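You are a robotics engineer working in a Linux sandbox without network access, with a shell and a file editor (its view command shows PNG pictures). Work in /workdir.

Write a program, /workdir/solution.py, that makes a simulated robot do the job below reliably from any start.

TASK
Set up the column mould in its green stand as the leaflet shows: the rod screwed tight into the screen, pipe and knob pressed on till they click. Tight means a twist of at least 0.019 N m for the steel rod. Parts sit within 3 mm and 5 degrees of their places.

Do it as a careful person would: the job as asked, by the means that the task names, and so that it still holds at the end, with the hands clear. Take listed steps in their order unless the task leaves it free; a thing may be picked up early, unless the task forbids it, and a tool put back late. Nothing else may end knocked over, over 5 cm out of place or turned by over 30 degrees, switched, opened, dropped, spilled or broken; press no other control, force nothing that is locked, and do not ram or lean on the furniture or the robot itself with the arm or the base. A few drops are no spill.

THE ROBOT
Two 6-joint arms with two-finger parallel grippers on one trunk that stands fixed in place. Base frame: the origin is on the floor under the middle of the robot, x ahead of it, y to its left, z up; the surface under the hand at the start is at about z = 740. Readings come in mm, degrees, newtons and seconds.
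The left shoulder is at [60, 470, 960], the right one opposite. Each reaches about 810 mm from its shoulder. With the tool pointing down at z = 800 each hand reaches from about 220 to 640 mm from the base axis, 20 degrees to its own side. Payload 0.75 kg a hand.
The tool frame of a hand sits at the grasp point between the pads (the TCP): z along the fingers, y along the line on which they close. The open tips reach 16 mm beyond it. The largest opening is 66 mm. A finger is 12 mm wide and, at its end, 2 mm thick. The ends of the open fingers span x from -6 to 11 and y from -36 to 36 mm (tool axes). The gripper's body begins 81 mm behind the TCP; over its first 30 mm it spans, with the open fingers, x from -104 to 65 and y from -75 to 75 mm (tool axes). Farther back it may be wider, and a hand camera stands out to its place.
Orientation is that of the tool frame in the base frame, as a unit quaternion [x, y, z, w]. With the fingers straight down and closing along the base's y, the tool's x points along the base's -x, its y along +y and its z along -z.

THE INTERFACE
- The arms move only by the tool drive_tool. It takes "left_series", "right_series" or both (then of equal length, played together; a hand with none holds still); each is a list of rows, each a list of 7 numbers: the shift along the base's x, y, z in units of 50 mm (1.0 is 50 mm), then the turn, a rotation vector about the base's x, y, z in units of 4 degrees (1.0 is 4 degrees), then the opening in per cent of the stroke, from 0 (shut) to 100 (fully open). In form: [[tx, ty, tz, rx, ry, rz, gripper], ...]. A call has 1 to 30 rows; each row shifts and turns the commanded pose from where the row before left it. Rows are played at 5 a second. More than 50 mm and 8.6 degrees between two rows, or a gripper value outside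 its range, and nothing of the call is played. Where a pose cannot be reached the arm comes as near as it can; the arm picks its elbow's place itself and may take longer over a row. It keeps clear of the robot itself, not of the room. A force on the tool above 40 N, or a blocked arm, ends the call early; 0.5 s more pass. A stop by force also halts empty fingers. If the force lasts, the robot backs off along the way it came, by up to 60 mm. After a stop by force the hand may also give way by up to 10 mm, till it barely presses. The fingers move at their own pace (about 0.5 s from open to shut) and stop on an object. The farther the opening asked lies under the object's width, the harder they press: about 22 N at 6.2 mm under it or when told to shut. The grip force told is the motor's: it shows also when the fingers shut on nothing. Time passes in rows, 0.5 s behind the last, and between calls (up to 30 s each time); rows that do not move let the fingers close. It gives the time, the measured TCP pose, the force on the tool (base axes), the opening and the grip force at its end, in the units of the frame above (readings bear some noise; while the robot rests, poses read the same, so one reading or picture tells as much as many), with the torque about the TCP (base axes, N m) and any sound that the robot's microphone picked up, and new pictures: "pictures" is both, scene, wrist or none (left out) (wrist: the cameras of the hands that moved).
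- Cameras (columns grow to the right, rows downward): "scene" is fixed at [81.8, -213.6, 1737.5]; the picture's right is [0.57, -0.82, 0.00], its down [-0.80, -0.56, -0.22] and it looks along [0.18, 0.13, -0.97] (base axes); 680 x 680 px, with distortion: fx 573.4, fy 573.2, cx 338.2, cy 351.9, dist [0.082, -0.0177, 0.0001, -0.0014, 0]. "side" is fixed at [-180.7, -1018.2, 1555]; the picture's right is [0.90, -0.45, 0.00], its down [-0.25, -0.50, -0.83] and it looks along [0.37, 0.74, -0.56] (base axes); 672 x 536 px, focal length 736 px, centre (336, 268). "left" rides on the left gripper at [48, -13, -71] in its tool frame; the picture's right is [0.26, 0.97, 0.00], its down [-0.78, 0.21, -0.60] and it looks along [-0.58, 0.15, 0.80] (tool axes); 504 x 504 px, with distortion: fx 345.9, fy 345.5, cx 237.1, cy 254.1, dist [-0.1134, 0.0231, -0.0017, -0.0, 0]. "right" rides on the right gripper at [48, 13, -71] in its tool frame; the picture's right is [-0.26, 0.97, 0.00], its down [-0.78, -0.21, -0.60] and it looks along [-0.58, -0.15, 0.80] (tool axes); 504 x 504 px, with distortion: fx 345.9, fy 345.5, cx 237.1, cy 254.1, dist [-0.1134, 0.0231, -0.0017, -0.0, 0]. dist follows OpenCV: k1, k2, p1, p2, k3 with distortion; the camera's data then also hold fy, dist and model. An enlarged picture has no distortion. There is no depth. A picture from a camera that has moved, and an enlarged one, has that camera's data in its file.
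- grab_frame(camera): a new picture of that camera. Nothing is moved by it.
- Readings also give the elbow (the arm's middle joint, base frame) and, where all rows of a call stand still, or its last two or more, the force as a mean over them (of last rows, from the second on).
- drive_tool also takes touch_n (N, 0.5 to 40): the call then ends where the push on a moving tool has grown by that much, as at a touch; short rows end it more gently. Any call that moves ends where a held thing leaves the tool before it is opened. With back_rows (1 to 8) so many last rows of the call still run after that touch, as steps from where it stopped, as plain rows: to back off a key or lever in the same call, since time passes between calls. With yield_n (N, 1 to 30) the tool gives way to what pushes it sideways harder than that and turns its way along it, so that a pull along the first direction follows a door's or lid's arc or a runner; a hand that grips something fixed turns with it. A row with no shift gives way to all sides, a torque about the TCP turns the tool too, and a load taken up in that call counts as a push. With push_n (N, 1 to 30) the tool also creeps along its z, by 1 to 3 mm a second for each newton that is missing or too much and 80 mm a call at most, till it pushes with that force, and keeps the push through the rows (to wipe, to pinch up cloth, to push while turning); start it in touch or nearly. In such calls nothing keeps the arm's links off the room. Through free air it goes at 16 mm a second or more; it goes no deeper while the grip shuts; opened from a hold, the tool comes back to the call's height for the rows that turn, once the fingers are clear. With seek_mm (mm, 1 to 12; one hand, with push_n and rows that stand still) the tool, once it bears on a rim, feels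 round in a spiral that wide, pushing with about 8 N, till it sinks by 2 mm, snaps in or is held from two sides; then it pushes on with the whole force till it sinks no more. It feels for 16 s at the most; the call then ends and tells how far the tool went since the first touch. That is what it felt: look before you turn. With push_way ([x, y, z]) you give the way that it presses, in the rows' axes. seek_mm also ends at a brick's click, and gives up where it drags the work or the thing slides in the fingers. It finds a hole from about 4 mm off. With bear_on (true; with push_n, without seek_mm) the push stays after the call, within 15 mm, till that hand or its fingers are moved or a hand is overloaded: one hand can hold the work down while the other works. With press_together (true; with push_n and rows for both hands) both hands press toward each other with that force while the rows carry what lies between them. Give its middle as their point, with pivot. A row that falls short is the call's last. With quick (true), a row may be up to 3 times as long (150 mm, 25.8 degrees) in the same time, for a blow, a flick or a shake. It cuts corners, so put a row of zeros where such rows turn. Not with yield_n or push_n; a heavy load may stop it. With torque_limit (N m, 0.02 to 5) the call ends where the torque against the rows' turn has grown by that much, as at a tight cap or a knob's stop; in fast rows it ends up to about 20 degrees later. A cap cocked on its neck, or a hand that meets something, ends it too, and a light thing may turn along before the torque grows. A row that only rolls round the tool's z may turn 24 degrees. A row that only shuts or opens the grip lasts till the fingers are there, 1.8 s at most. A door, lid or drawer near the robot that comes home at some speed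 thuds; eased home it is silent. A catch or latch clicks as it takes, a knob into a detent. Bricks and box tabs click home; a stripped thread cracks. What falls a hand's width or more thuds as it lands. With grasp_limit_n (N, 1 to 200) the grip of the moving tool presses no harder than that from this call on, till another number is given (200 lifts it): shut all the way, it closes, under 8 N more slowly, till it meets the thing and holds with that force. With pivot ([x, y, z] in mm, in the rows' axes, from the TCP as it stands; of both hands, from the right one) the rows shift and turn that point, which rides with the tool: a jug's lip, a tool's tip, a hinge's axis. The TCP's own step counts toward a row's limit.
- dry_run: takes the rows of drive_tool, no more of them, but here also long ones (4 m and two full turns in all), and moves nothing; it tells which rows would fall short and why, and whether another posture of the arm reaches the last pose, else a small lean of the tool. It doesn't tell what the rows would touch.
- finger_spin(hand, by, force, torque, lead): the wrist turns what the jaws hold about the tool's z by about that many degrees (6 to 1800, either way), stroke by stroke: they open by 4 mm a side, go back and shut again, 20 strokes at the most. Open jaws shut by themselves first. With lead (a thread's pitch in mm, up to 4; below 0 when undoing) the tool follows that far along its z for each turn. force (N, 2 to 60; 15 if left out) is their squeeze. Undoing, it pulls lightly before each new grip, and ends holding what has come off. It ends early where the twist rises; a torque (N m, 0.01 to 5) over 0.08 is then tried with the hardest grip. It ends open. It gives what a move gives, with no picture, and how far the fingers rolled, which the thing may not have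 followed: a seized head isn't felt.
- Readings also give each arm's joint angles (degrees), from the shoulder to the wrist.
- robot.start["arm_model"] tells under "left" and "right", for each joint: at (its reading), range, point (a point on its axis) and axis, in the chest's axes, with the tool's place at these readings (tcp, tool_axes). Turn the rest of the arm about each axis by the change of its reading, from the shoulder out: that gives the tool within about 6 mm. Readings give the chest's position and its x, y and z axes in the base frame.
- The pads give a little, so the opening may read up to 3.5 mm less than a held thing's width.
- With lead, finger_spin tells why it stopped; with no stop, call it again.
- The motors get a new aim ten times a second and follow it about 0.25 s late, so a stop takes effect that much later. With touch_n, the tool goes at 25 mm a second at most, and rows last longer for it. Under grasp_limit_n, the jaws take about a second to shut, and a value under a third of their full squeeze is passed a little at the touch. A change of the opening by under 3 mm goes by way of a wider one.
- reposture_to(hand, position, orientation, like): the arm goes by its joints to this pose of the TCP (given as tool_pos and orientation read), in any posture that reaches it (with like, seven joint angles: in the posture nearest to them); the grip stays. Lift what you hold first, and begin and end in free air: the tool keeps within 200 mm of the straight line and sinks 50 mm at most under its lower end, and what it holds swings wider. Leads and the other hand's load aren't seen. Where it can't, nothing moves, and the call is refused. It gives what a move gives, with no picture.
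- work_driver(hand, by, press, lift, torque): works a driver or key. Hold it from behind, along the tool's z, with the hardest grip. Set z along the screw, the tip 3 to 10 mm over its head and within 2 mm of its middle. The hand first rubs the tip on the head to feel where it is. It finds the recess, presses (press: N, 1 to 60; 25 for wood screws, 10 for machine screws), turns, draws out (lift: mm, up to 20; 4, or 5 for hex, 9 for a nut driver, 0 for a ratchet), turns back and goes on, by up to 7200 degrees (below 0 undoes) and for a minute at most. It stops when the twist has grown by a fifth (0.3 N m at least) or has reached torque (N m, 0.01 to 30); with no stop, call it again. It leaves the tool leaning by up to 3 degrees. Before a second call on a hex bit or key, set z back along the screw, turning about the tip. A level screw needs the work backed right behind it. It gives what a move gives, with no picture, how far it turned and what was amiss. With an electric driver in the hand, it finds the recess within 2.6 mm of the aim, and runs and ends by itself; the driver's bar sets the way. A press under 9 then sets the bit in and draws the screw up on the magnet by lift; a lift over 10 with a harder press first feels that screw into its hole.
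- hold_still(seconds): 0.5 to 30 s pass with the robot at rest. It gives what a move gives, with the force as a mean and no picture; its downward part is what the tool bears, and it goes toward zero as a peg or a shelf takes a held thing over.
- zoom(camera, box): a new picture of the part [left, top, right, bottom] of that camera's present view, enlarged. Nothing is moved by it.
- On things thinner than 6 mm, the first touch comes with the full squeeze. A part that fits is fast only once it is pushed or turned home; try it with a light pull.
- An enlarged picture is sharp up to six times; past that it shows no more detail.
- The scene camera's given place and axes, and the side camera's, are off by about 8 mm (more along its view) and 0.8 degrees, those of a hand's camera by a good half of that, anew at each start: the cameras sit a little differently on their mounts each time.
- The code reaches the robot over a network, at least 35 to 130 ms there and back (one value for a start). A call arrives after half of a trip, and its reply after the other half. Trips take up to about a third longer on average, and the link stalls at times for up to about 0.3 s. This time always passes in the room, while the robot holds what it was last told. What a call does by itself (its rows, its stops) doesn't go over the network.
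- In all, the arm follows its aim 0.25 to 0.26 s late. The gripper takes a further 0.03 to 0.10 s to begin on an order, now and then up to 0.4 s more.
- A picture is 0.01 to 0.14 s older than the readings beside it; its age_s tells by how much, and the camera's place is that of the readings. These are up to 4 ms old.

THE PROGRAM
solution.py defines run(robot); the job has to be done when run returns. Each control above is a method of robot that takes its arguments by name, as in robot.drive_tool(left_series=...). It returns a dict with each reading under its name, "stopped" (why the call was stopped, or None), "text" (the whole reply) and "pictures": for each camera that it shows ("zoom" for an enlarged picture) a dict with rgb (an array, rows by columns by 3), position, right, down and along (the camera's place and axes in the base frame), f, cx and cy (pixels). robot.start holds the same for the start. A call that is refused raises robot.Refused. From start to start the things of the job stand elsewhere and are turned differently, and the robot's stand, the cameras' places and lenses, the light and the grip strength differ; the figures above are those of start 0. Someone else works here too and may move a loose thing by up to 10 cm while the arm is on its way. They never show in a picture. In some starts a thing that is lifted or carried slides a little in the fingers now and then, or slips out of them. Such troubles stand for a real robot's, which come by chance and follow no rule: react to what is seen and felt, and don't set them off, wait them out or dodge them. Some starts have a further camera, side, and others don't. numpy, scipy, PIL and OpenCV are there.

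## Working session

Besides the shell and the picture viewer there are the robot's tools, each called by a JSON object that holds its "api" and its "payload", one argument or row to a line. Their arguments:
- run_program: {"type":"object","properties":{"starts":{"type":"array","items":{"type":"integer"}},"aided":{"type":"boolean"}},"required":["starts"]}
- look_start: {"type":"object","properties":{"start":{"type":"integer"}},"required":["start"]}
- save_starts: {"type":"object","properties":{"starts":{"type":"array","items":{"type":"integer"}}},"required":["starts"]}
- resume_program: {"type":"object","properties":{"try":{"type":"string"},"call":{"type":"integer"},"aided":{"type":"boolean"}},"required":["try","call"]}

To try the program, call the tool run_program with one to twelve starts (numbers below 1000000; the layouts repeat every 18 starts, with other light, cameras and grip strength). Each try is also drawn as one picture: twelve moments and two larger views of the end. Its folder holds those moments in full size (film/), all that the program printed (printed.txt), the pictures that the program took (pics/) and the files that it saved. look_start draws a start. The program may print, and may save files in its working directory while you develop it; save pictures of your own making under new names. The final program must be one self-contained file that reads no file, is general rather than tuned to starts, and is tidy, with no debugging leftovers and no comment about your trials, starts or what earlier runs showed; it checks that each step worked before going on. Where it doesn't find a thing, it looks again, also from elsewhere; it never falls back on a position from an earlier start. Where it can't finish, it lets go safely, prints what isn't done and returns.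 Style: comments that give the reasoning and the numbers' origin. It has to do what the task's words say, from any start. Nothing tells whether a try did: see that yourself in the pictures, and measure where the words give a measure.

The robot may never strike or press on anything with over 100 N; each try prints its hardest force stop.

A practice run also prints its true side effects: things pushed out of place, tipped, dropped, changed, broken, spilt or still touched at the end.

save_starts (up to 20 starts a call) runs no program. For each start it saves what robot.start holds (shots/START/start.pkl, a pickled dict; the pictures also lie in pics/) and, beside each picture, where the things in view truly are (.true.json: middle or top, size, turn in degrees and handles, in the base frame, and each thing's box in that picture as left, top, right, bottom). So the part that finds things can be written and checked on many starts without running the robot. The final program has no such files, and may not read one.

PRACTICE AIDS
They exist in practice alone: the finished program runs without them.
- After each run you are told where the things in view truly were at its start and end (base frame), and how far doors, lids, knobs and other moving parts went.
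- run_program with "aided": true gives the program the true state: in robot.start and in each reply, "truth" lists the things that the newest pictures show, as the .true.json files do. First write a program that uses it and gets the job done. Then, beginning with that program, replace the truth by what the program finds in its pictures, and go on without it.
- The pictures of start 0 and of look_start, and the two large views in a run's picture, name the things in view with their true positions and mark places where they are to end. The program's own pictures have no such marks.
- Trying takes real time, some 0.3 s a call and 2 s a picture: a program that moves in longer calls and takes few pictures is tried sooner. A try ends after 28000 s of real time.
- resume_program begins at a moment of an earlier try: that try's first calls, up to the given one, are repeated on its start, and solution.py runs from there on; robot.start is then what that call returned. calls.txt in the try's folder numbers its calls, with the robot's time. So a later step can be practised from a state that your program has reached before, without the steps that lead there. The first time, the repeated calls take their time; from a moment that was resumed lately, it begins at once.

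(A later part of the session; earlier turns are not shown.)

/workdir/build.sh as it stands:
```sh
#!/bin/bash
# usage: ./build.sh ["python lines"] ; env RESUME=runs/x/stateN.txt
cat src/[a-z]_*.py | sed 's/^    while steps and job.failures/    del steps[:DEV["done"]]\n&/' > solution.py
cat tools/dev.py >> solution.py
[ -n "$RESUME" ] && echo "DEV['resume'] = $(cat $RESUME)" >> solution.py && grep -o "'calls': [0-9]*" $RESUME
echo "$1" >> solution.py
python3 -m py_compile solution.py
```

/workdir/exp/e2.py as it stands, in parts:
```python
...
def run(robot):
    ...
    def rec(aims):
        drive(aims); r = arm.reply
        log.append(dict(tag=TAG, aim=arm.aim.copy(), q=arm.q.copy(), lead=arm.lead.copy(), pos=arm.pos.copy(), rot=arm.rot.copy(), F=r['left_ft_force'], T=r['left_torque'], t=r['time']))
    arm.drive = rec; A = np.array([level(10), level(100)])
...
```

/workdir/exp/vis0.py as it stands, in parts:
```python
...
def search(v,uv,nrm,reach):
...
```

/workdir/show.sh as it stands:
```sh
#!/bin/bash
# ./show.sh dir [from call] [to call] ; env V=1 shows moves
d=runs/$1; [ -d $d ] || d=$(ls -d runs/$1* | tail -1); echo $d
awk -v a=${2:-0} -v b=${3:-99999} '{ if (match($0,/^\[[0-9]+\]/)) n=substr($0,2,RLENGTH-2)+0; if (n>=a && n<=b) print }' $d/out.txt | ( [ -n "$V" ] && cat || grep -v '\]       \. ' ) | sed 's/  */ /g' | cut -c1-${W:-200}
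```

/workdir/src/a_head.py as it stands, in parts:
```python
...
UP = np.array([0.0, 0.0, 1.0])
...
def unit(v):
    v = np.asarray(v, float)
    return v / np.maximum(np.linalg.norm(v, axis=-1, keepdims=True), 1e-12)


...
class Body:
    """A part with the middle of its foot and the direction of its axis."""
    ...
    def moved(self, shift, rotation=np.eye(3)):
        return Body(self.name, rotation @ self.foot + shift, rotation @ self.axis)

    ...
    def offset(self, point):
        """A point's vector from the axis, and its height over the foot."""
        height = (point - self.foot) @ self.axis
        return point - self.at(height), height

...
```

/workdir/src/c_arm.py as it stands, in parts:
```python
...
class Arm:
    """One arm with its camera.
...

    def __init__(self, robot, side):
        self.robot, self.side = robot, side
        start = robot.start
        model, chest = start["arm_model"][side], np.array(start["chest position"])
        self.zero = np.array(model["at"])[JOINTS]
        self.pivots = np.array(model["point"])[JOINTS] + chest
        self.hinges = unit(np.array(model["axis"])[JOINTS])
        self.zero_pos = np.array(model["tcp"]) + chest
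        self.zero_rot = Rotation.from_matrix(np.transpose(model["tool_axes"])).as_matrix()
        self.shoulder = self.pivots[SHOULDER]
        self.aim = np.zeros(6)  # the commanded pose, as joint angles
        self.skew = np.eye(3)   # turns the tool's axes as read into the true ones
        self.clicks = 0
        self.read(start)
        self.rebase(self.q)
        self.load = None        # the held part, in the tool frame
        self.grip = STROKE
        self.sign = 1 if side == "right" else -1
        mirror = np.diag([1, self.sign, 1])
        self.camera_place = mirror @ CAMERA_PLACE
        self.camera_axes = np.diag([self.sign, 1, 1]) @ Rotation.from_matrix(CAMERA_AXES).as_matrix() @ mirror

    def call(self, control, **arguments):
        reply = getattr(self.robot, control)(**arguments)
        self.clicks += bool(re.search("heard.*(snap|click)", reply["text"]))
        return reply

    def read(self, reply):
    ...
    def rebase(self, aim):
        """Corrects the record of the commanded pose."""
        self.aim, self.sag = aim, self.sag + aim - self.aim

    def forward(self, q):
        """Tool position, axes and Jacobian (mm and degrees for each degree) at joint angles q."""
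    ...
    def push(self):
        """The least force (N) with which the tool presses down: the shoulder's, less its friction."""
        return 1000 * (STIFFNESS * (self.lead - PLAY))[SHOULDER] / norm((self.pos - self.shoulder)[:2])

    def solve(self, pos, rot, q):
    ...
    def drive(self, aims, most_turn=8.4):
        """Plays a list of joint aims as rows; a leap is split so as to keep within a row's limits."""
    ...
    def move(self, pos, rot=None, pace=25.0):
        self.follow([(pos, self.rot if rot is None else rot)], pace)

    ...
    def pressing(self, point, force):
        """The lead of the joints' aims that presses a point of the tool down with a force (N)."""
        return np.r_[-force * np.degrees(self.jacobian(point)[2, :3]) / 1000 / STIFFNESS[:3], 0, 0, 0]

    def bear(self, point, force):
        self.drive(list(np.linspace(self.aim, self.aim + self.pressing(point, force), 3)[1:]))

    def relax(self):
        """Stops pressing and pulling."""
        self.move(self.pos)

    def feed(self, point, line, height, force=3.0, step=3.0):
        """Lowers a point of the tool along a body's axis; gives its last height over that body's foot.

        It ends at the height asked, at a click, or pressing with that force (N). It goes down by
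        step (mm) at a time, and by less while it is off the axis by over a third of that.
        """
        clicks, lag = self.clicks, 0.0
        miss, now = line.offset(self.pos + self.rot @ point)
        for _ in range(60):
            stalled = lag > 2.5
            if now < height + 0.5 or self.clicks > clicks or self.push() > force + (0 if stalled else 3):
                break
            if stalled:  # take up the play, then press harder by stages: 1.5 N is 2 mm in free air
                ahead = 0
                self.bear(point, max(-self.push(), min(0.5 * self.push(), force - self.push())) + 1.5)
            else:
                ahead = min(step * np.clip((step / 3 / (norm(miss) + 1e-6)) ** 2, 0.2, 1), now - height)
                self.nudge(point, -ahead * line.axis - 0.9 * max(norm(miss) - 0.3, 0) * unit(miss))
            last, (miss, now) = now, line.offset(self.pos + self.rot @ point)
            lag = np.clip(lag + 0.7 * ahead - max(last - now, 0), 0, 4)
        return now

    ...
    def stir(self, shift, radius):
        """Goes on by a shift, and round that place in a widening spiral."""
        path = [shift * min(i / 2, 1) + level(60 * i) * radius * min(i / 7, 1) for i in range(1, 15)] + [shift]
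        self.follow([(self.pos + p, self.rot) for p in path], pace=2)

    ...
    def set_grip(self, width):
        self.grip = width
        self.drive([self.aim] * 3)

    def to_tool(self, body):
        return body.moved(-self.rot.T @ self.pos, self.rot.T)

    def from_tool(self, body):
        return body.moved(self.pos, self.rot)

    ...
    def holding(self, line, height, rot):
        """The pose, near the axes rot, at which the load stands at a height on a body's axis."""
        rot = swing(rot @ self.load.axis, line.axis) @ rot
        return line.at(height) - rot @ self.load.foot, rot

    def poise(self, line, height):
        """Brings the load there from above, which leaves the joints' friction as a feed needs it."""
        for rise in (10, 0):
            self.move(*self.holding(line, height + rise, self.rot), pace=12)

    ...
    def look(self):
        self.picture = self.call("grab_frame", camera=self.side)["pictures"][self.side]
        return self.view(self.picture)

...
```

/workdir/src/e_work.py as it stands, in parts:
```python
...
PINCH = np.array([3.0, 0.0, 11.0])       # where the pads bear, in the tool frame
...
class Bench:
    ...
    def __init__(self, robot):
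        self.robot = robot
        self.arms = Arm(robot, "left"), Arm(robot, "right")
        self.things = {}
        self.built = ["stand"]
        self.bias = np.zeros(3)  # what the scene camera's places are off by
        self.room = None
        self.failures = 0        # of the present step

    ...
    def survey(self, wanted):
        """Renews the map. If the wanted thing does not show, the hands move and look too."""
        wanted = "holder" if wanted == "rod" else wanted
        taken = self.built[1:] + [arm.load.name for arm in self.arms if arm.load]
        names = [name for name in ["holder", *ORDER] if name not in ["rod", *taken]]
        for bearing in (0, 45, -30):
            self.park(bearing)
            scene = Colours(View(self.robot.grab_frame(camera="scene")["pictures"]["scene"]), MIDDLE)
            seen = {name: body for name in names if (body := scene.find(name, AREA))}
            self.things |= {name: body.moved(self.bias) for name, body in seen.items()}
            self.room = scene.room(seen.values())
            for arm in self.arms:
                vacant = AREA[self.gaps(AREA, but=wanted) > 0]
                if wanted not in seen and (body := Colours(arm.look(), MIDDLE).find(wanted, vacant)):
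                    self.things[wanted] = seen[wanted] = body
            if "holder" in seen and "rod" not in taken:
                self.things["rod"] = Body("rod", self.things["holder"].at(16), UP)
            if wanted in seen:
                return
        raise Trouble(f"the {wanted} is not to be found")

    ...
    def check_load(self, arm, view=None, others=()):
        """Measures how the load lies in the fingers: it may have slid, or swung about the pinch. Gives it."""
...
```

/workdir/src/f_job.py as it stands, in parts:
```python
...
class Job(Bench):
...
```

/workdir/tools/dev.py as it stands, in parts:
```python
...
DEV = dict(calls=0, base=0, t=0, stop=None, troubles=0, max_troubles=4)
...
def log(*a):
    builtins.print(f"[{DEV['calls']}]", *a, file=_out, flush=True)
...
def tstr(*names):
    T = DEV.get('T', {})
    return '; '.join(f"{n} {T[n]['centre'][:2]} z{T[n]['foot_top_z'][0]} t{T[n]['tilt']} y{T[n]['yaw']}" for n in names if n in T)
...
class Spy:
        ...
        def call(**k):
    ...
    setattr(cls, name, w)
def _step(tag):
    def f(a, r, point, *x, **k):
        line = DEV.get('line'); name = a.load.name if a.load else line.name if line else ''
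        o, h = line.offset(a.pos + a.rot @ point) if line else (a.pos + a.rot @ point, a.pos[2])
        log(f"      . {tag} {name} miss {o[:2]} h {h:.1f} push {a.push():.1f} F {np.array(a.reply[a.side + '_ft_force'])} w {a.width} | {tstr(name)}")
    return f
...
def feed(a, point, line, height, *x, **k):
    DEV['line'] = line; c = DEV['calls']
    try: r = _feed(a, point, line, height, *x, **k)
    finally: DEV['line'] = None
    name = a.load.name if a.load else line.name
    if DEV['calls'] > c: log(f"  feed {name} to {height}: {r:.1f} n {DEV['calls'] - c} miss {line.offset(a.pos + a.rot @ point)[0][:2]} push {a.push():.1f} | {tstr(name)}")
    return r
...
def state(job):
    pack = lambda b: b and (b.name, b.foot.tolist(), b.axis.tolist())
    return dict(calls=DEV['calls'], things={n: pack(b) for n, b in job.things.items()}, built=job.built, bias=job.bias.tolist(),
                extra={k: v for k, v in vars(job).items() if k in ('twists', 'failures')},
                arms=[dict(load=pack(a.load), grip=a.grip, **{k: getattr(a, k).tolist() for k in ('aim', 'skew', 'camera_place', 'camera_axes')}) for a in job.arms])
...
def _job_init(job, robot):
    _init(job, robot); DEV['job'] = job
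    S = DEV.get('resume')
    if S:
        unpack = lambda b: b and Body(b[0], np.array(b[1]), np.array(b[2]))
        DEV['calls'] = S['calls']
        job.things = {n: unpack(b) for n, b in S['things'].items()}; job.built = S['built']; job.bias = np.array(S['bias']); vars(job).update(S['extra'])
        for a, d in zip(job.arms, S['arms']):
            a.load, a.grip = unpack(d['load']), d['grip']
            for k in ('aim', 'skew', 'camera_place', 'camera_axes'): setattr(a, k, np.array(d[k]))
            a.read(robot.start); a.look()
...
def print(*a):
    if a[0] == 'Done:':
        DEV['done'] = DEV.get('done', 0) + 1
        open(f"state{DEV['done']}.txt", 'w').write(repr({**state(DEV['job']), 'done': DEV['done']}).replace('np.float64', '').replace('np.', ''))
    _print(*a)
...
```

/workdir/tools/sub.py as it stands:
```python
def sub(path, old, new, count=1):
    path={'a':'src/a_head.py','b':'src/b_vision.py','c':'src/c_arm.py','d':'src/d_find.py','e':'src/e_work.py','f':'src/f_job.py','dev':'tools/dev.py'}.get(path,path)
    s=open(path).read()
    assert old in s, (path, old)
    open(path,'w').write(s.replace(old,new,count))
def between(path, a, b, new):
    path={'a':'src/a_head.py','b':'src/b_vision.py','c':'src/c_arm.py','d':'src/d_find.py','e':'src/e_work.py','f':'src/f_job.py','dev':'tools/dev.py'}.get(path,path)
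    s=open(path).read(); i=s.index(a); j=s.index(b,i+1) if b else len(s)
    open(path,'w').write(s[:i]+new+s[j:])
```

View /workdir/runs/040_start16/film.png

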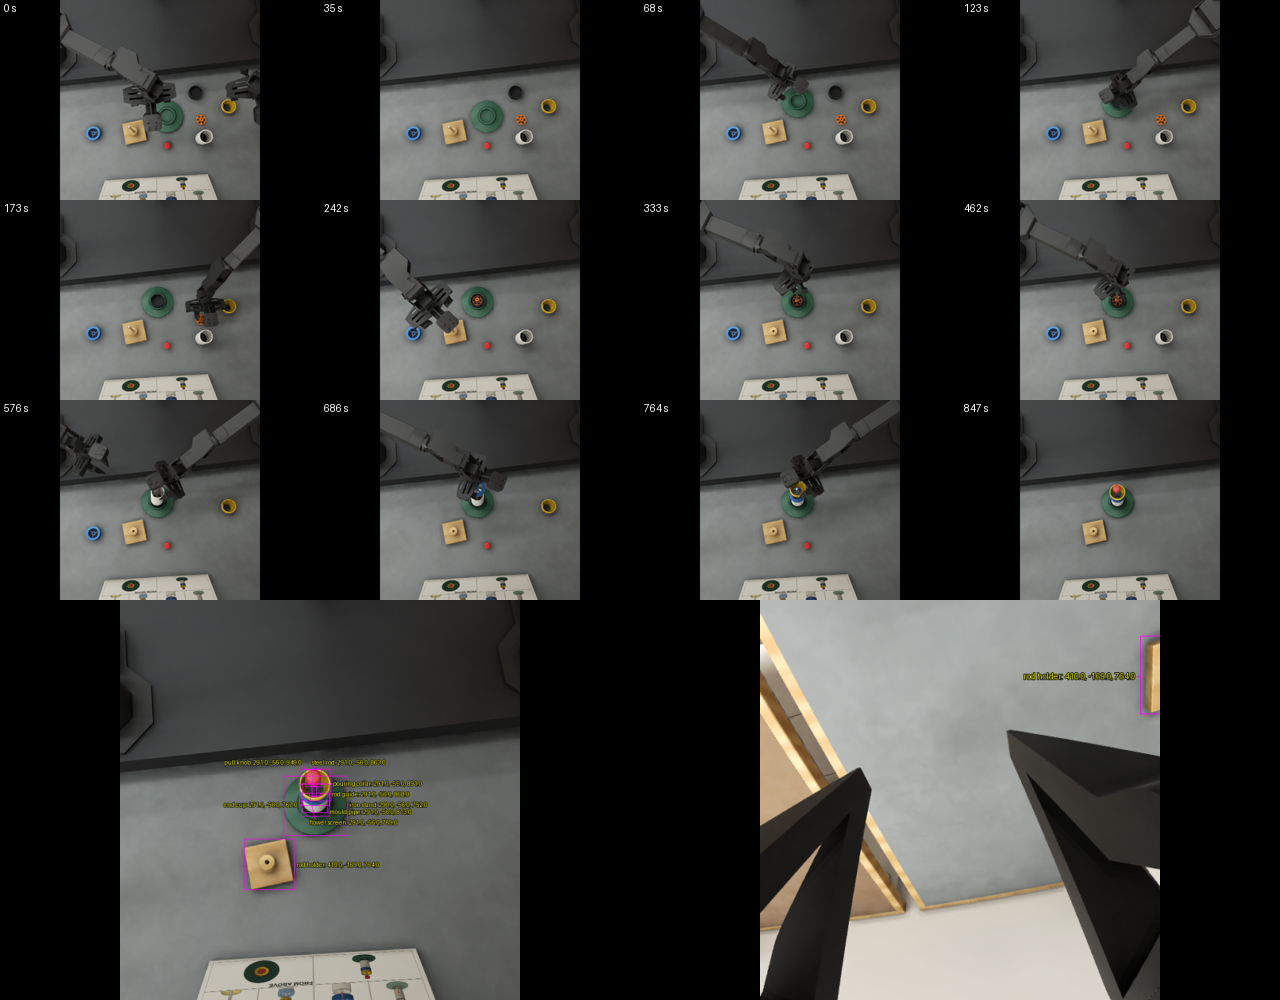

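```bash
cd /workdir && grep -ho "heard: [a-z, ]*" runs/*/out.txt runs/*/printed.txt runs/*/calls.txt | sort | uniq -c; grep -l "heard: pop" runs/*/*.txt; ls runs/040_start16/state*; grep -o "'calls': [0-9]*" runs/040_start16/state*; tail -5 runs/040_start16/calls.txt; V=1 W=170 ./show.sh 040 434 463 | grep "\. "; V=1 W=170 ./show.sh 040 530 534 | grep "\. "; ls *.png tmp/*leaf* 2>/dev/null
```

```text
      1 heard: pop
      3 heard: snap
      1 heard: thud
runs/040_start16/out.txt
runs/040_start16/state10.txt
runs/040_start16/state7.txt
runs/040_start16/state8.txt
runs/040_start16/state9.txt
runs/040_start16/state10.txt:'calls': 637
runs/040_start16/state7.txt:'calls': 464
runs/040_start16/state8.txt:'calls': 536
runs/040_start16/state9.txt:'calls': 592
637 839.9 s drive_tool
638 841.9 s drive_tool
639 843.9 s drive_tool
640 846.0 s drive_tool
641 847.0 s drive_tool
[434] fit pipe [287.1 -56.1 778.1] tilt [ 0.7 -0.5] q 0.91 n 217 moved [-0. 0.1 0. ] | pipe [289.0, -55.0] z774.0 t0 y-55.0
[434] load pipe pinch [-0.4 -0. 0.2] h 93.9 axis [-30.2 -0.4] w 50.5
[435] . n pipe miss [0.3 0.3] h -5.4 push -0.8 F [-5.7 13. 1.1] w 50.5 | pipe [289.0, -55.0] z768.0 t0 y-55.0
[436] . n pipe miss [ 1.3 -1.4] h -8.8 push -0.1 F [ 1.6 -4.4 5.6] w 50.5 | pipe [289.0, -57.0] z765.0 t1 y-55.0
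[437] . n pipe miss [ 1.2 -0.9] h -11.5 push -0.0 F [ 0.5 -5.5 5.8] w 50.5 | pipe [289.0, -56.0] z762.0 t1 y-56.0
[438] . n pipe miss [ 1.4 -1.7] h -12.4 push 2.6 F [ 3.7 -4.7 9. ] w 50.5 | pipe [289.0, -56.0] z761.0 t1 y-55.0
[439] . b pipe miss [ 1.9 -2.6] h -12.6 push 5.2 F [ 1.9 -0.9 11.5] w 50.5 | pipe [289.0, -57.0] z761.0 t1 y-55.0
[440] . n pipe miss [ 2.1 -2.8] h -12.7 push 5.3 F [ 5.4 -7.9 13. ] w 50.5 | pipe [289.0, -57.0] z761.0 t1 y-55.0
[441] . b pipe miss [ 1.9 -3.2] h -13.0 push 10.5 F [ 4. -3.8 18.6] w 50.5 | pipe [289.0, -57.0] z761.0 t0 y-55.0
[442] . b pipe miss [ 2.2 -3.6] h -13.2 push 13.4 F [ 2.6 -3. 21.9] w 50.5 | pipe [289.0, -57.0] z761.0 t0 y-55.0
[443] . move left [288.3 -55. 870.6] err [-0.3 0.8 0.8] 0.3 F [ 6.2 -10.3 2.8]
[446] . move left [286.9 -52.7 909.8] err [ -1.1 2.7 -10.2] 1.1 F [-1.6 2.5 -8.5]
[447] fit rod [282.9 -60. 779.5] tilt [ 1.4 -1.2] q 0.95 n 184 moved [-3.8 -3.5 0.5] | rod [286.0, -59.0] z775.0 t0 y127.0
[448] . move left [285.3 -58.7 907.8] err [ 0.5 1.4 -3.7] 0.5 F [-6.5 17.4 -0.9]
[449] . n miss [285.8 -62.4] h 907.5 push -1.8 F [-6.5 17. -2. ] w 66.1 | 
[452] . move left [288.3 -56.7 912.5] err [-0.3 0.2 -3.8] 0.5 F [-7.8 15.5 -2.1]
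[453] . n mould to rod miss [-0.5 0.6] h 35.6 push 0.1 F [-4.6 12.2 1.5] w 6.9 | 
[454] . n mould to rod miss [ 0.4 -1.6] h 35.4 push 2.8 F [-5.3 13.5 4.4] w 6.9 | 
[457] . move left [288. -56.9 871.1] err [ 0.7 -1.7 0.8] 0.4 F [ 2.8 -4.5 6. ]
[458] . n pipe miss [ 0.3 -0.9] h 95.3 push -1.3 F [ 3. -5. 4.3] w 65.8 | pipe [291.0, -56.0] z759.0 t0 y-45.0
[460] . n pipe miss [ 1. -1.6] h -0.4 push 2.1 F [ 3. -4.3 8.2] w 51.1 | pipe [290.0, -57.0] z758.0 t1 y-45.0
[460] feed pipe to -35: -0.4 n 1 miss [ 1. -1.6] push 2.1 | pipe [290.0, -57.0] z758.0 t1 y-45.0
[462] . move left [285.6 -56.4 864.2] err [-1.3 -0.5 -0.8] 0.4 F [-1.9 1.9 3.9]
[530] fit guide [290.2 -54.3 861.7] tilt [-0.7 -1.4] q 0.94 n 264 moved [-0. -0.1 0. ] | guide [290.0, -56.0] z859.0 t1 y146.0
[530] load guide pinch [ 0. -0. -0.] h 11.2 axis [-10.7 0.3] w 57.8
[531] . n guide miss [0.3 0.6] h -2.3 push 3.2 F [1.7 2. 9.5] w 57.8 | guide [290.0, -56.0] z858.0 t0 y146.0
[532] . n guide miss [1.7 2.7] h -2.3 push 8.2 F [ 3. 4.6 15.9] w 57.8 | guide [291.0, -54.0] z858.0 t1 y146.0
[533] . move right [292. -51.4 882.3] err [0.1 0.2 0.2] 0.2 F [-1.1 -2.8 1. ]
```

```bash
cd /workdir && cat > exp/pop.py <<'EOF'
def _run(robot):
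    job = Job(robot); DEV['calls'] = 587; a = job.arms[0]
    a.rebase(a.q + a.lead); a.grip = 0
    a.load = a.to_tool(Body('collar', a.pos + a.rot @ PINCH - UP * 32, UP))
    line = job.check_load(a); DEV['line'] = line
    def rep(t): a.look(); log(t, line.offset(a.from_tool(a.load).foot), a.reply['left_ft_force'], tstr('collar', 'guide', 'pipe', 'cup', 'rod'))
    def shift(v):
        pos, rot, _ = a.forward(a.aim); a.drive([a.solve(pos + v, rot, a.aim)])
    def press(n):
        for i in range(n):
            a.bear(a.load.foot, 2)
            shift(-0.8 * line.offset(a.from_tool(a.load).foot)[0]); rep('pressed')
        a.relax()
    a.set_grip(66); rep('released'); a.set_grip(0); line = job.check_load(a); DEV['line'] = line
    press(6)
    out = unit((a.pos - a.shoulder) * [1, 1, 0])
    for i in range(8):
        shift(out * 1.0); rep('aside')
        if 'pop' in a.reply['text']: break
    a.move(*a.holding(line, 0, a.rot)); rep('back')
    a.move(a.pos + UP * 6, pace=2); rep('lifted')
    a.feed(a.load.foot, line, -5, force=0); DEV['line'] = line
    press(6)
    a.set_grip(66); rep('released')
EOF
RESUME=runs/040_start16/state9.txt ./build.sh "$(cat exp/pop.py)"
```

```text
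'calls': 592
```

{"api": "resume_program", "payload": {
  "try": "040_start16",
  "call": 587,
  "aided": true
}}

```text
start 16: the program ran to its end; ended at 831 s after 62 calls; force stops 0; side effects: none; picture: runs/041_start16/film.png
truly, at the start (base frame, mm): iron stand middle [359.0, -23.0, 752.0], turned -81.0 degrees; end cup middle [270.0, 114.0, 753.0], turned 130.0 degrees; flower screen middle [391.0, 122.0, 751.0], turned -98.0 degrees; rod guide middle [395.0, -340.0, 750.0], turned 106.0 degrees; pouring collar middle [352.0, 241.0, 760.0], turned 177.0 degrees; steel rod middle [410.0, -169.0, 843.0], turned -85.0 degrees; mould pipe middle [471.0, 111.0, 795.0], turned -31.0 degrees; pull knob middle [484.0, -38.0, 751.0], turned -9.0 degrees; rod holder middle [410.0, -169.0, 764.0], turned -85.0 degrees; column mould leaflet middle [699.0, -103.0, 873.0], turned -94.0 degrees
truly, at the end (base frame, mm): iron stand middle [290.0, -56.0, 752.0], turned -79.0 degrees; end cup middle [290.0, -55.0, 767.0], turned 160.0 degrees; flower screen middle [290.0, -56.0, 769.0], turned -113.0 degrees; rod guide middle [291.0, -56.0, 868.0], turned 149.0 degrees; pouring collar middle [291.0, -56.0, 891.0], turned -144.0 degrees; steel rod middle [290.0, -56.0, 863.0], turned 128.0 degrees; mould pipe middle [290.0, -55.0, 813.0], turned -43.0 degrees; pull knob middle [484.0, -38.0, 751.0], turned -9.0 degrees; rod holder middle [410.0, -169.0, 764.0], turned -85.0 degrees; column mould leaflet middle [699.0, -103.0, 873.0], turned -94.0 degrees
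done 9 troubles 0 calls 647 t 830.6 cpu 11
```

```bash
cd /workdir; V=1 W=250 ./show.sh 041 | sed 's/np.float64//; s/array//; s/ y-*[0-9.]*//g; s/\(\.[0-9]\)[0-9]\{5,\}/\1/' | head -70
```

```text
runs/041_start16
[588] fit collar [289.1 -58.3 875.1] tilt [-0.5 -0.1] q 0.68 n 193 moved [-0.1 1.9 -0. ] | collar [291.0, -55.0] z871.0 t0
[588] fit collar [289. -57.9 874. ] tilt [ 0.2 -1.2] q 0.56 n 193 moved [ 2.4 -3.9 -1.9] | collar [291.0, -55.0] z871.0 t0
[588] fit collar [293.5 -64. 878.5] tilt [-4.8 10.4] q 0.32 n 176 moved [1.5 2.3 2.6] | collar [291.0, -55.0] z871.0 t0
[588] load collar pinch [-1.7 -0.4 0.8] h 32.0 axis [-25.3 0.5] w 57.2
[589] grip left 66 -> 65.9
[590] released (([-0.8, 0.7, -0. ]), (-2.3)) [2.2, -3.5, 4.1] collar [290.0, -55.0] z871.0 t0; guide [291.0, -55.0] z858.0 t0; pipe [291.0, -55.0] z758.0 t0; cup [291.0, -55.0] z754.0 t0; rod 
[591] grip left 0 -> 56.8
[592] fit collar [288.9 -58.9 874.1] tilt [-0.4 -0.1] q 0.70 n 182 moved [ 0.2 -1.2 1.8] | collar [291.0, -55.0] z871.0 t0
[592] fit collar [288.4 -58.4 876.2] tilt [ 4.6 -10.6] q 0.30 n 175 moved [ 2.5 -6.7 2.8] | collar [291.0, -55.0] z871.0 t0
[592] fit collar [290.2 -62.5 879.7] tilt [-5. 9.1] q 0.35 n 155 moved [-1.2 1.4 7. ] | collar [291.0, -55.0] z871.0 t0
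[592] load collar pinch [-0.6 -0.3 0.3] h 30.2 axis [-25.3 0.7] w 56.8
[593] . b collar miss [-0.2 -0.6] h 0.1 push 1.7 F [ 3.2 -5. 8.3] w 56.8 | collar [290.0, -56.0] z871.0 t0
[595] pressed (([-0.2, -0.8, -0. ]), (0.0)) [4.6, -8.4, 8.9] collar [290.0, -56.0] z871.0 t0; guide [290.0, -56.0] z858.0 t0; pipe [290.0, -56.0] z758.0 t0; cup [290.0, -56.0] z754.0 t0; ro
[596] . b collar miss [-0.1 -0.8] h -0.1 push 3.1 F [-4.1 8.4 5.8] w 56.8 | collar [290.0, -56.0] z870.0 t0
[598] pressed (([-0.1, -0.8, -0. ]), (-0.0)) [-3.0, 7.4, 7.2] collar [290.0, -56.0] z871.0 t0; guide [290.0, -56.0] z858.0 t0; pipe [290.0, -56.0] z758.0 t0; cup [290.0, -56.0] z754.0 t0; ro
[599] . b collar miss [ 0.1 -1.1] h -0.1 push 6.4 F [ 1.2 -1.2 12.7] w 56.8 | collar [291.0, -56.0] z870.0 t0
[601] pressed (([ 0.1, -1.1, -0. ]), (-0.1)) [3.9, -9.3, 14.9] collar [291.0, -56.0] z870.0 t0; guide [290.0, -56.0] z858.0 t0; pipe [290.0, -56.0] z758.0 t0; cup [290.0, -56.0] z754.0 t0; r
[602] . b collar miss [ 0.2 -1.7] h -0.1 push 8.0 F [ 1.8 -5.9 15.8] w 56.8 | collar [291.0, -56.0] z870.0 t0
[604] pressed (([ 0.2, -1.6, -0. ]), (-0.0)) [3.8, -11.1, 17.0] collar [291.0, -56.0] z870.0 t0; guide [291.0, -56.0] z858.0 t0; pipe [290.0, -56.0] z758.0 t0; cup [290.0, -56.0] z754.0 t0; 
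[605] . b collar miss [ 0.2 -1.4] h -0.2 push 10.9 F [ 3.7 -11.3 20.8] w 56.8 | collar [291.0, -56.0] z870.0 t0
[607] pressed (([ 0.3, -0.8, 0. ]), (-0.4)) [5.7, -13.3, 20.8] collar [291.0, -56.0] z871.0 t0; guide [290.0, -56.0] z858.0 t0; pipe [290.0, -56.0] z758.0 t0; cup [290.0, -56.0] z754.0 t0; ro
[608] . b collar miss [ 0.1 -0.3] h -0.5 push 11.3 F [-0.5 -3.7 19. ] w 56.8 | collar [290.0, -55.0] z870.0 t0
[610] pressed (([-0.1, -0. , -0. ]), (-0.4)) [0.4, -2.4, 18.0] collar [290.0, -55.0] z870.0 t0; guide [290.0, -55.0] z858.0 t0; pipe [290.0, -56.0] z758.0 t0; cup [290.0, -56.0] z754.0 t0; ro
[611] . move left [287.5 -56.9 915.5] err [0. 0.5 0.4] 0.2 F [ 5.4 -11.8 6.1]
[613] aside (([-0.3, 1. , -0. ]), (-0.0)) [0.1, -0.4, 5.3] collar [290.0, -54.0] z870.0 t0; guide [290.0, -54.0] z858.0 t0; pipe [290.0, -55.0] z758.0 t0; cup [290.0, -55.0] z754.0 t0; rod [
[614] !! drive_tool stopped=None ['heard: pop']
[615] aside (([-0.8, 1.8, -0. ]), (-0.2)) [-0.5, 2.0, 2.6] collar [290.0, -54.0] z870.0 t1; guide [290.0, -54.0] z858.0 t1; pipe [290.0, -55.0] z758.0 t1; cup [290.0, -55.0] z754.0 t0; rod [
[616] !! drive_tool stopped=None ['heard: snap']
[616] . move left [287.2 -56.6 915.4] err [-0.5 1.3 -0.2] 0.2 F [-6.9 16.3 1.3]
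[617] back (([-0.6, 1.4, -0. ]), (-0.2)) [-6.9, 16.3, 1.3] collar [290.0, -54.0] z871.0 t0; guide [290.0, -55.0] z858.0 t0; pipe [290.0, -55.0] z758.0 t0; cup [290.0, -55.0] z754.0 t0; rod [
[618] . move left [286.9 -56.5 917.9] err [-0.3 0.1 -3.5] 0.8 F [-4. 4.8 -5. ]
[619] lifted (([-1.2, 2. , -0. ]), (2.2)) [-4.0, 4.8, -5.0] collar [290.0, -54.0] z873.0 t1; guide [290.0, -54.0] z858.0 t0; pipe [290.0, -55.0] z758.0 t0; cup [290.0, -55.0] z754.0 t0; rod [
[620] . n collar miss [-0.3 -0.1] h 3.6 push -4.4 F [ 3.9 -8.4 2.2] w 56.7 | collar [291.0, -56.0] z874.0 t0
[621] . n collar miss [-0. -0.8] h 1.3 push -3.7 F [ 4. -10.7 3.5] w 56.7 | collar [291.0, -56.0] z872.0 t1
[622] . n collar miss [ 1. -1.6] h -0.3 push -1.0 F [ 6.2 -13.4 7.6] w 56.2 | collar [291.0, -57.0] z871.0 t0
[623] . n collar miss [ 0.8 -1.2] h -0.3 push -1.6 F [ 7. -15.5 7.5] w 56.2 | collar [291.0, -56.0] z871.0 t0
[624] . n collar miss [ 0.6 -1.1] h -0.1 push -2.9 F [ 7.8 -16.2 6.3] w 56.2 | collar [291.0, -56.0] z871.0 t0
[625] . n collar miss [ 0.5 -0.5] h -0.1 push -1.8 F [ 8.4 -16.5 7.7] w 56.2 | collar [291.0, -56.0] z871.0 t0
[626] . b collar miss [ 0.8 -0.7] h -0.2 push 2.0 F [ 6.3 -13.7 11.3] w 56.2 | collar [291.0, -56.0] z871.0 t0
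[626] feed collar to -5: -0.2 n 7 miss [ 0.8 -0.7] push 2.0 | collar [291.0, -56.0] z871.0 t0
[627] . b collar miss [ 0.6 -0.9] h -0.3 push 3.4 F [ 2.5 -5.4 10.4] w 56.2 | collar [291.0, -56.0] z871.0 t0
[629] pressed (([ 0.6, -0.7, 0. ]), (-0.2)) [6.4, -12.5, 12.3] collar [291.0, -56.0] z871.0 t0; guide [290.0, -55.0] z858.0 t0; pipe [290.0, -55.0] z758.0 t0; cup [290.0, -55.0] z754.0 t0; ro
[630] . b collar miss [ 0.5 -0.6] h -0.4 push 5.6 F [ 4. -6.9 13.6] w 56.2 | collar [291.0, -56.0] z870.0 t0
[632] pressed (([ 0.5, -0.6, 0. ]), (-0.3)) [3.7, -5.9, 13.8] collar [291.0, -55.0] z870.0 t0; guide [290.0, -55.0] z858.0 t0; pipe [290.0, -55.0] z758.0 t0; cup [290.0, -55.0] z754.0 t0; rod
[633] . b collar miss [ 0.4 -0.4] h -0.4 push 7.1 F [ 1.6 -1.1 13.6] w 56.2 | collar [290.0, -55.0] z870.0 t0
[634] !! drive_tool stopped=None ['heard: pop']
[635] pressed (([ 0.2, -0.4, 0. ]), (-0.4)) [1.6, -2.6, 15.1] collar [290.0, -55.0] z870.0 t0; guide [290.0, -55.0] z857.0 t0; pipe [290.0, -55.0] z758.0 t0; cup [290.0, -55.0] z754.0 t0; rod
[636] . b collar miss [ 0. -0.2] h -0.6 push 10.0 F [ 3.2 -7.6 18.9] w 56.2 | collar [290.0, -55.0] z870.0 t0
[638] pressed (([ 0. , -0.1, 0. ]), (-0.5)) [3.4, -7.2, 20.7] collar [290.0, -55.0] z870.0 t0; guide [290.0, -55.0] z857.0 t0; pipe [290.0, -55.0] z758.0 t0; cup [290.0, -55.0] z754.0 t0; rod
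[639] . b collar miss [ 0.3 -0.3] h -0.7 push 13.6 F [ 1.7 -2.1 21.6] w 56.2 | collar [290.0, -55.0] z870.0 t0
[641] pressed (([ 0.2, -0.3, 0. ]), (-0.8)) [0.5, -2.3, 22.1] collar [290.0, -55.0] z870.0 t0; guide [290.0, -55.0] z857.0 t0; pipe [290.0, -55.0] z758.0 t0; cup [290.0, -55.0] z754.0 t0; rod
[642] !! drive_tool stopped=None ['heard: snap']
[642] . b collar miss [ 0.7 -0.7] h -1.0 push 16.1 F [ 4.8 -10.2 27. ] w 56.6 | collar [291.0, -55.0] z870.0 t0
[644] pressed (([ 0.8, -0.6, 0. ]), (-2.1)) [7.0, -14.6, 27.1] collar [291.0, -55.0] z870.0 t0; guide [290.0, -55.0] z858.0 t0; pipe [290.0, -55.0] z758.0 t0; cup [290.0, -55.0] z754.0 t0; ro
[645] !! drive_tool stopped=None ['heard: pop']
[645] . move left [286.2 -54.7 914.2] err [-1.7 2.7 0.8] 1.0 F [ 3. -3.9 1.9]
[646] grip left 66 -> 66.1
[647] released (([-2.3, 4.5, -0. ]), (-3.1)) [1.9, -0.6, -0.2] collar [291.0, -56.0] z871.0 t0; guide [291.0, -56.0] z858.0 t0; pipe [290.0, -55.0] z758.0 t0; cup [290.0, -55.0] z754.0 t0; ro
```

```bash
cd /workdir && python3 - <<'EOF'
exec(open('tools/sub.py').read())
sub('c', '''    def __init__(self, robot, side):
        self.robot, self.side = robot, side
''', '''    def __init__(self, robot, side, sounds):
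        self.robot, self.side, self.sounds = robot, side, sounds
''')
sub('c', "        self.clicks = 0\n", "")
sub('c', '''        self.clicks += bool(re.search("heard.*(snap|click)", reply["text"]))
''', '''        self.sounds.extend(re.findall("snap|pop", "".join(re.findall("heard.*", reply["text"]))))
''')
sub('c', '''    def bear(self, point, force):
        self.drive(list(np.linspace(self.aim, self.aim + self.pressing(point, force), 3)[1:]))
''', '''    def bear(self, point, force, shift=0.0):
        """Presses harder by that force (N); a shift takes back what the soft joints have let it drift."""
        step = self.pressing(point, force) + self.solve(self.pos + shift, self.rot, self.q) - self.q
        self.drive([self.aim + step / 2, self.aim + step])
''')
sub('c', "        clicks, lag = self.clicks, 0.0\n", "        snaps, lag = self.sounds.count(\"snap\"), 0.0\n")
sub('c', "self.clicks > clicks or", "self.sounds.count(\"snap\") > snaps or")
sub('c', "force - self.push())) + 1.5)\n", "force - self.push())) + 1.5, -0.6 * miss)\n")
sub('e', '''        self.arms = Arm(robot, "left"), Arm(robot, "right")
''', '''        self.sounds = []         # each snap of a fit that takes, and each pop of one that lets go
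        self.arms = Arm(robot, "left", self.sounds), Arm(robot, "right", self.sounds)
''')
sub('e', "        self.robot = robot\n", "")
sub('e', 'self.robot.grab_frame(camera="scene")', 'self.arms[0].call("grab_frame", camera="scene")')
sub('dev', "if k in ('twists', 'failures')},", "if k in ('twists', 'failures')}, sounds=job.sounds,")
sub('dev', "vars(job).update(S['extra'])", "vars(job).update(S['extra']); job.sounds[:] = S.get('sounds', ['snap'] * ('pipe' in S['built']))")
sub('dev', 'def _step(tag):', 'def _step(tag):')
EOF
cat > exp/pop.py <<'EOF'
def _run(robot):
    job = Job(robot); DEV['calls'] = 587; a = job.arms[0]
    a.rebase(a.q + a.lead); a.grip = 0
    a.load = a.to_tool(Body('collar', a.pos + a.rot @ PINCH - UP * 32, UP)); foot = a.load.foot
    home = a.from_tool(a.load).moved(UP * -0.6)
    out = unit((a.pos - a.shoulder) * [1, 1, 0])
    def rep(t): a.look(); log(t, job.sounds, tstr('collar', 'guide', 'pipe'))
    def again():
        a.set_grip(66); a.poise(home, 4); a.feed(foot, home, 0); a.set_grip(0); rep('again'); return a.from_tool(a.load)
    for cycle, way in enumerate((out, -out, np.cross(UP, out), out)):
        line = again()
        a.feed(foot, line, -8, force=3 + 5 * (cycle == 3), step=1.5)
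        for i in range(12):
            if job.sounds[-1] == 'pop': break
            pos, rot, _ = a.forward(a.aim); a.drive([a.solve(pos + way, rot, a.aim)])
        log('aside', i, line.offset(a.from_tool(a.load).foot)[0])
        for k in range(3):
            line = again()
            if job.sounds[-1] == 'snap': break
            if k: a.stir(UP * 1, 2.5)
            a.feed(foot, line, -8, force=8, step=1.5)
EOF
RESUME=runs/040_start16/state9.txt ./build.sh "$(cat exp/pop.py)"
```

```text
'calls': 592
```

{"api": "resume_program", "payload": {
  "try": "040_start16",
  "call": 587,
  "aided": true
}}

```text
start 16: the program ran to its end; ended at 915 s after 148 calls; force stops 0; side effects: col funnel is still touched; picture: runs/042_start16/film.png
truly, at the start (base frame, mm): iron stand middle [359.0, -23.0, 752.0], turned -81.0 degrees; end cup middle [270.0, 114.0, 753.0], turned 130.0 degrees; flower screen middle [391.0, 122.0, 751.0], turned -98.0 degrees; rod guide middle [395.0, -340.0, 750.0], turned 106.0 degrees; pouring collar middle [352.0, 241.0, 760.0], turned 177.0 degrees; steel rod middle [410.0, -169.0, 843.0], turned -85.0 degrees; mould pipe middle [471.0, 111.0, 795.0], turned -31.0 degrees; pull knob middle [484.0, -38.0, 751.0], turned -9.0 degrees; rod holder middle [410.0, -169.0, 764.0], turned -85.0 degrees; column mould leaflet middle [699.0, -103.0, 873.0], turned -94.0 degrees
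truly, at the end (base frame, mm): iron stand middle [290.0, -56.0, 752.0], turned -79.0 degrees; end cup middle [291.0, -56.0, 767.0], turned 159.0 degrees; flower screen middle [291.0, -57.0, 769.0], turned -114.0 degrees; rod guide middle [292.0, -58.0, 869.0], turned 149.0 degrees; pouring collar middle [292.0, -59.0, 891.0], turned -142.0 degrees; steel rod middle [292.0, -58.0, 863.0], turned 127.0 degrees; mould pipe middle [291.0, -57.0, 813.0], turned -45.0 degrees; pull knob middle [484.0, -38.0, 751.0], turned -9.0 degrees; rod holder middle [410.0, -169.0, 764.0], turned -85.0 degrees; column mould leaflet middle [699.0, -103.0, 873.0], turned -94.0 degrees
done 9 troubles 0 calls 733 t 915.2 cpu 1
```

```bash
cd /workdir; W=250 ./show.sh 042 | sed 's/np.float64//; s/array//; s/ y-*[0-9.]*//g; s/\(\.[0-9]\)[0-9]\{5,\}/\1/; s/\.0,/,/g; s/\.0\]/]/g' | grep -v "grip\|to 0:" | head -70
```

```text
runs/042_start16
[596] again ['snap'] collar [291, -55] z871.0 t0; guide [291, -55] z858.0 t0; pipe [291, -55] z758.0 t0
[604] feed collar to -8: -0.1 n 8 miss [-0.2 -0.2] push 4.5 | collar [290, -55] z870.0 t0
[611] !! drive_tool stopped=None ['heard: pop']
[611] aside 7 [ 0.8 -2.7 0. ]
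[618] again ['snap', 'pop'] collar [290, -56] z871.0 t0; guide [290, -56] z858.0 t0; pipe [291, -56] z758.0 t0
[622] !! drive_tool stopped=None ['heard: snap']
[622] feed collar to -8: -0.2 n 4 miss [ 0.1 -0.2] push -6.4 | collar [290, -56] z870.0 t1
[631] again ['snap', 'pop', 'snap'] collar [291, -56] z871.0 t0; guide [291, -57] z858.0 t0; pipe [290, -56] z758.0 t0
[639] again ['snap', 'pop', 'snap'] collar [291, -56] z871.0 t0; guide [291, -56] z858.0 t0; pipe [291, -56] z758.0 t0
[646] feed collar to -8: -0.2 n 7 miss [ 0.5 -0.4] push 3.7 | collar [291, -56] z870.0 t1
[648] !! drive_tool stopped=None ['heard: pop']
[648] aside 2 [ 0.4 0.3 -0. ]
[649] !! drive_tool stopped=None ['heard: snap']
[657] again ['snap', 'pop', 'snap', 'pop', 'snap'] collar [291, -56] z870.0 t1; guide [291, -56] z858.0 t0; pipe [291, -56] z758.0 t0
[665] again ['snap', 'pop', 'snap', 'pop', 'snap'] collar [292, -56] z871.0 t0; guide [291, -56] z858.0 t0; pipe [291, -56] z758.0 t0
[670] feed collar to -8: -0.5 n 5 miss [ 0.5 -0.5] push 4.1 | collar [292, -56] z870.0 t1
[678] !! drive_tool stopped=None ['heard: pop']
[678] aside 8 [ 1.9 0.5 -0. ]
[688] !! drive_tool stopped=None ['heard: snap']
[689] again ['snap', 'pop', 'snap', 'pop', 'snap', 'pop', 'snap'] collar [291, -57] z871.0 t0; guide [291, -56] z858.0 t0; pipe [291, -56] z758.0 t0
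[699] again ['snap', 'pop', 'snap', 'pop', 'snap', 'pop', 'snap'] collar [291, -56] z871.0 t0; guide [291, -56] z858.0 t0; pipe [291, -56] z758.0 t0
[710] feed collar to -8: -0.4 n 11 miss [ 0.2 -0.2] push 11.2 | collar [291, -56] z870.0 t0
[716] !! drive_tool stopped=None ['heard: pop']
[716] aside 6 [ 1.1 -2.1 0. ]
[717] !! drive_tool stopped=None ["left hand out of reach, approached as far as the arm can: row 1 (row 1: the arm can't take that pose from this posture; short by 0.0 mm and 4.0 degrees)"]
[721] again ['snap', 'pop', 'snap', 'pop', 'snap', 'pop', 'snap', 'pop'] collar [293, -57] z874.0 t0; guide [292, -57] z859.0 t0; pipe [291, -57] z759.0 t0
[728] !! drive_tool stopped=None ['heard: snap']
[728] feed collar to -8: -2.8 n 7 miss [-0.2 -0.6] push -3.9 | collar [293, -57] z871.0 t1
[733] again ['snap', 'pop', 'snap', 'pop', 'snap', 'pop', 'snap', 'pop', 'snap'] collar [292, -59] z871.0 t0; guide [292, -58] z858.0 t1; pipe [291, -57] z758.0 t1
```

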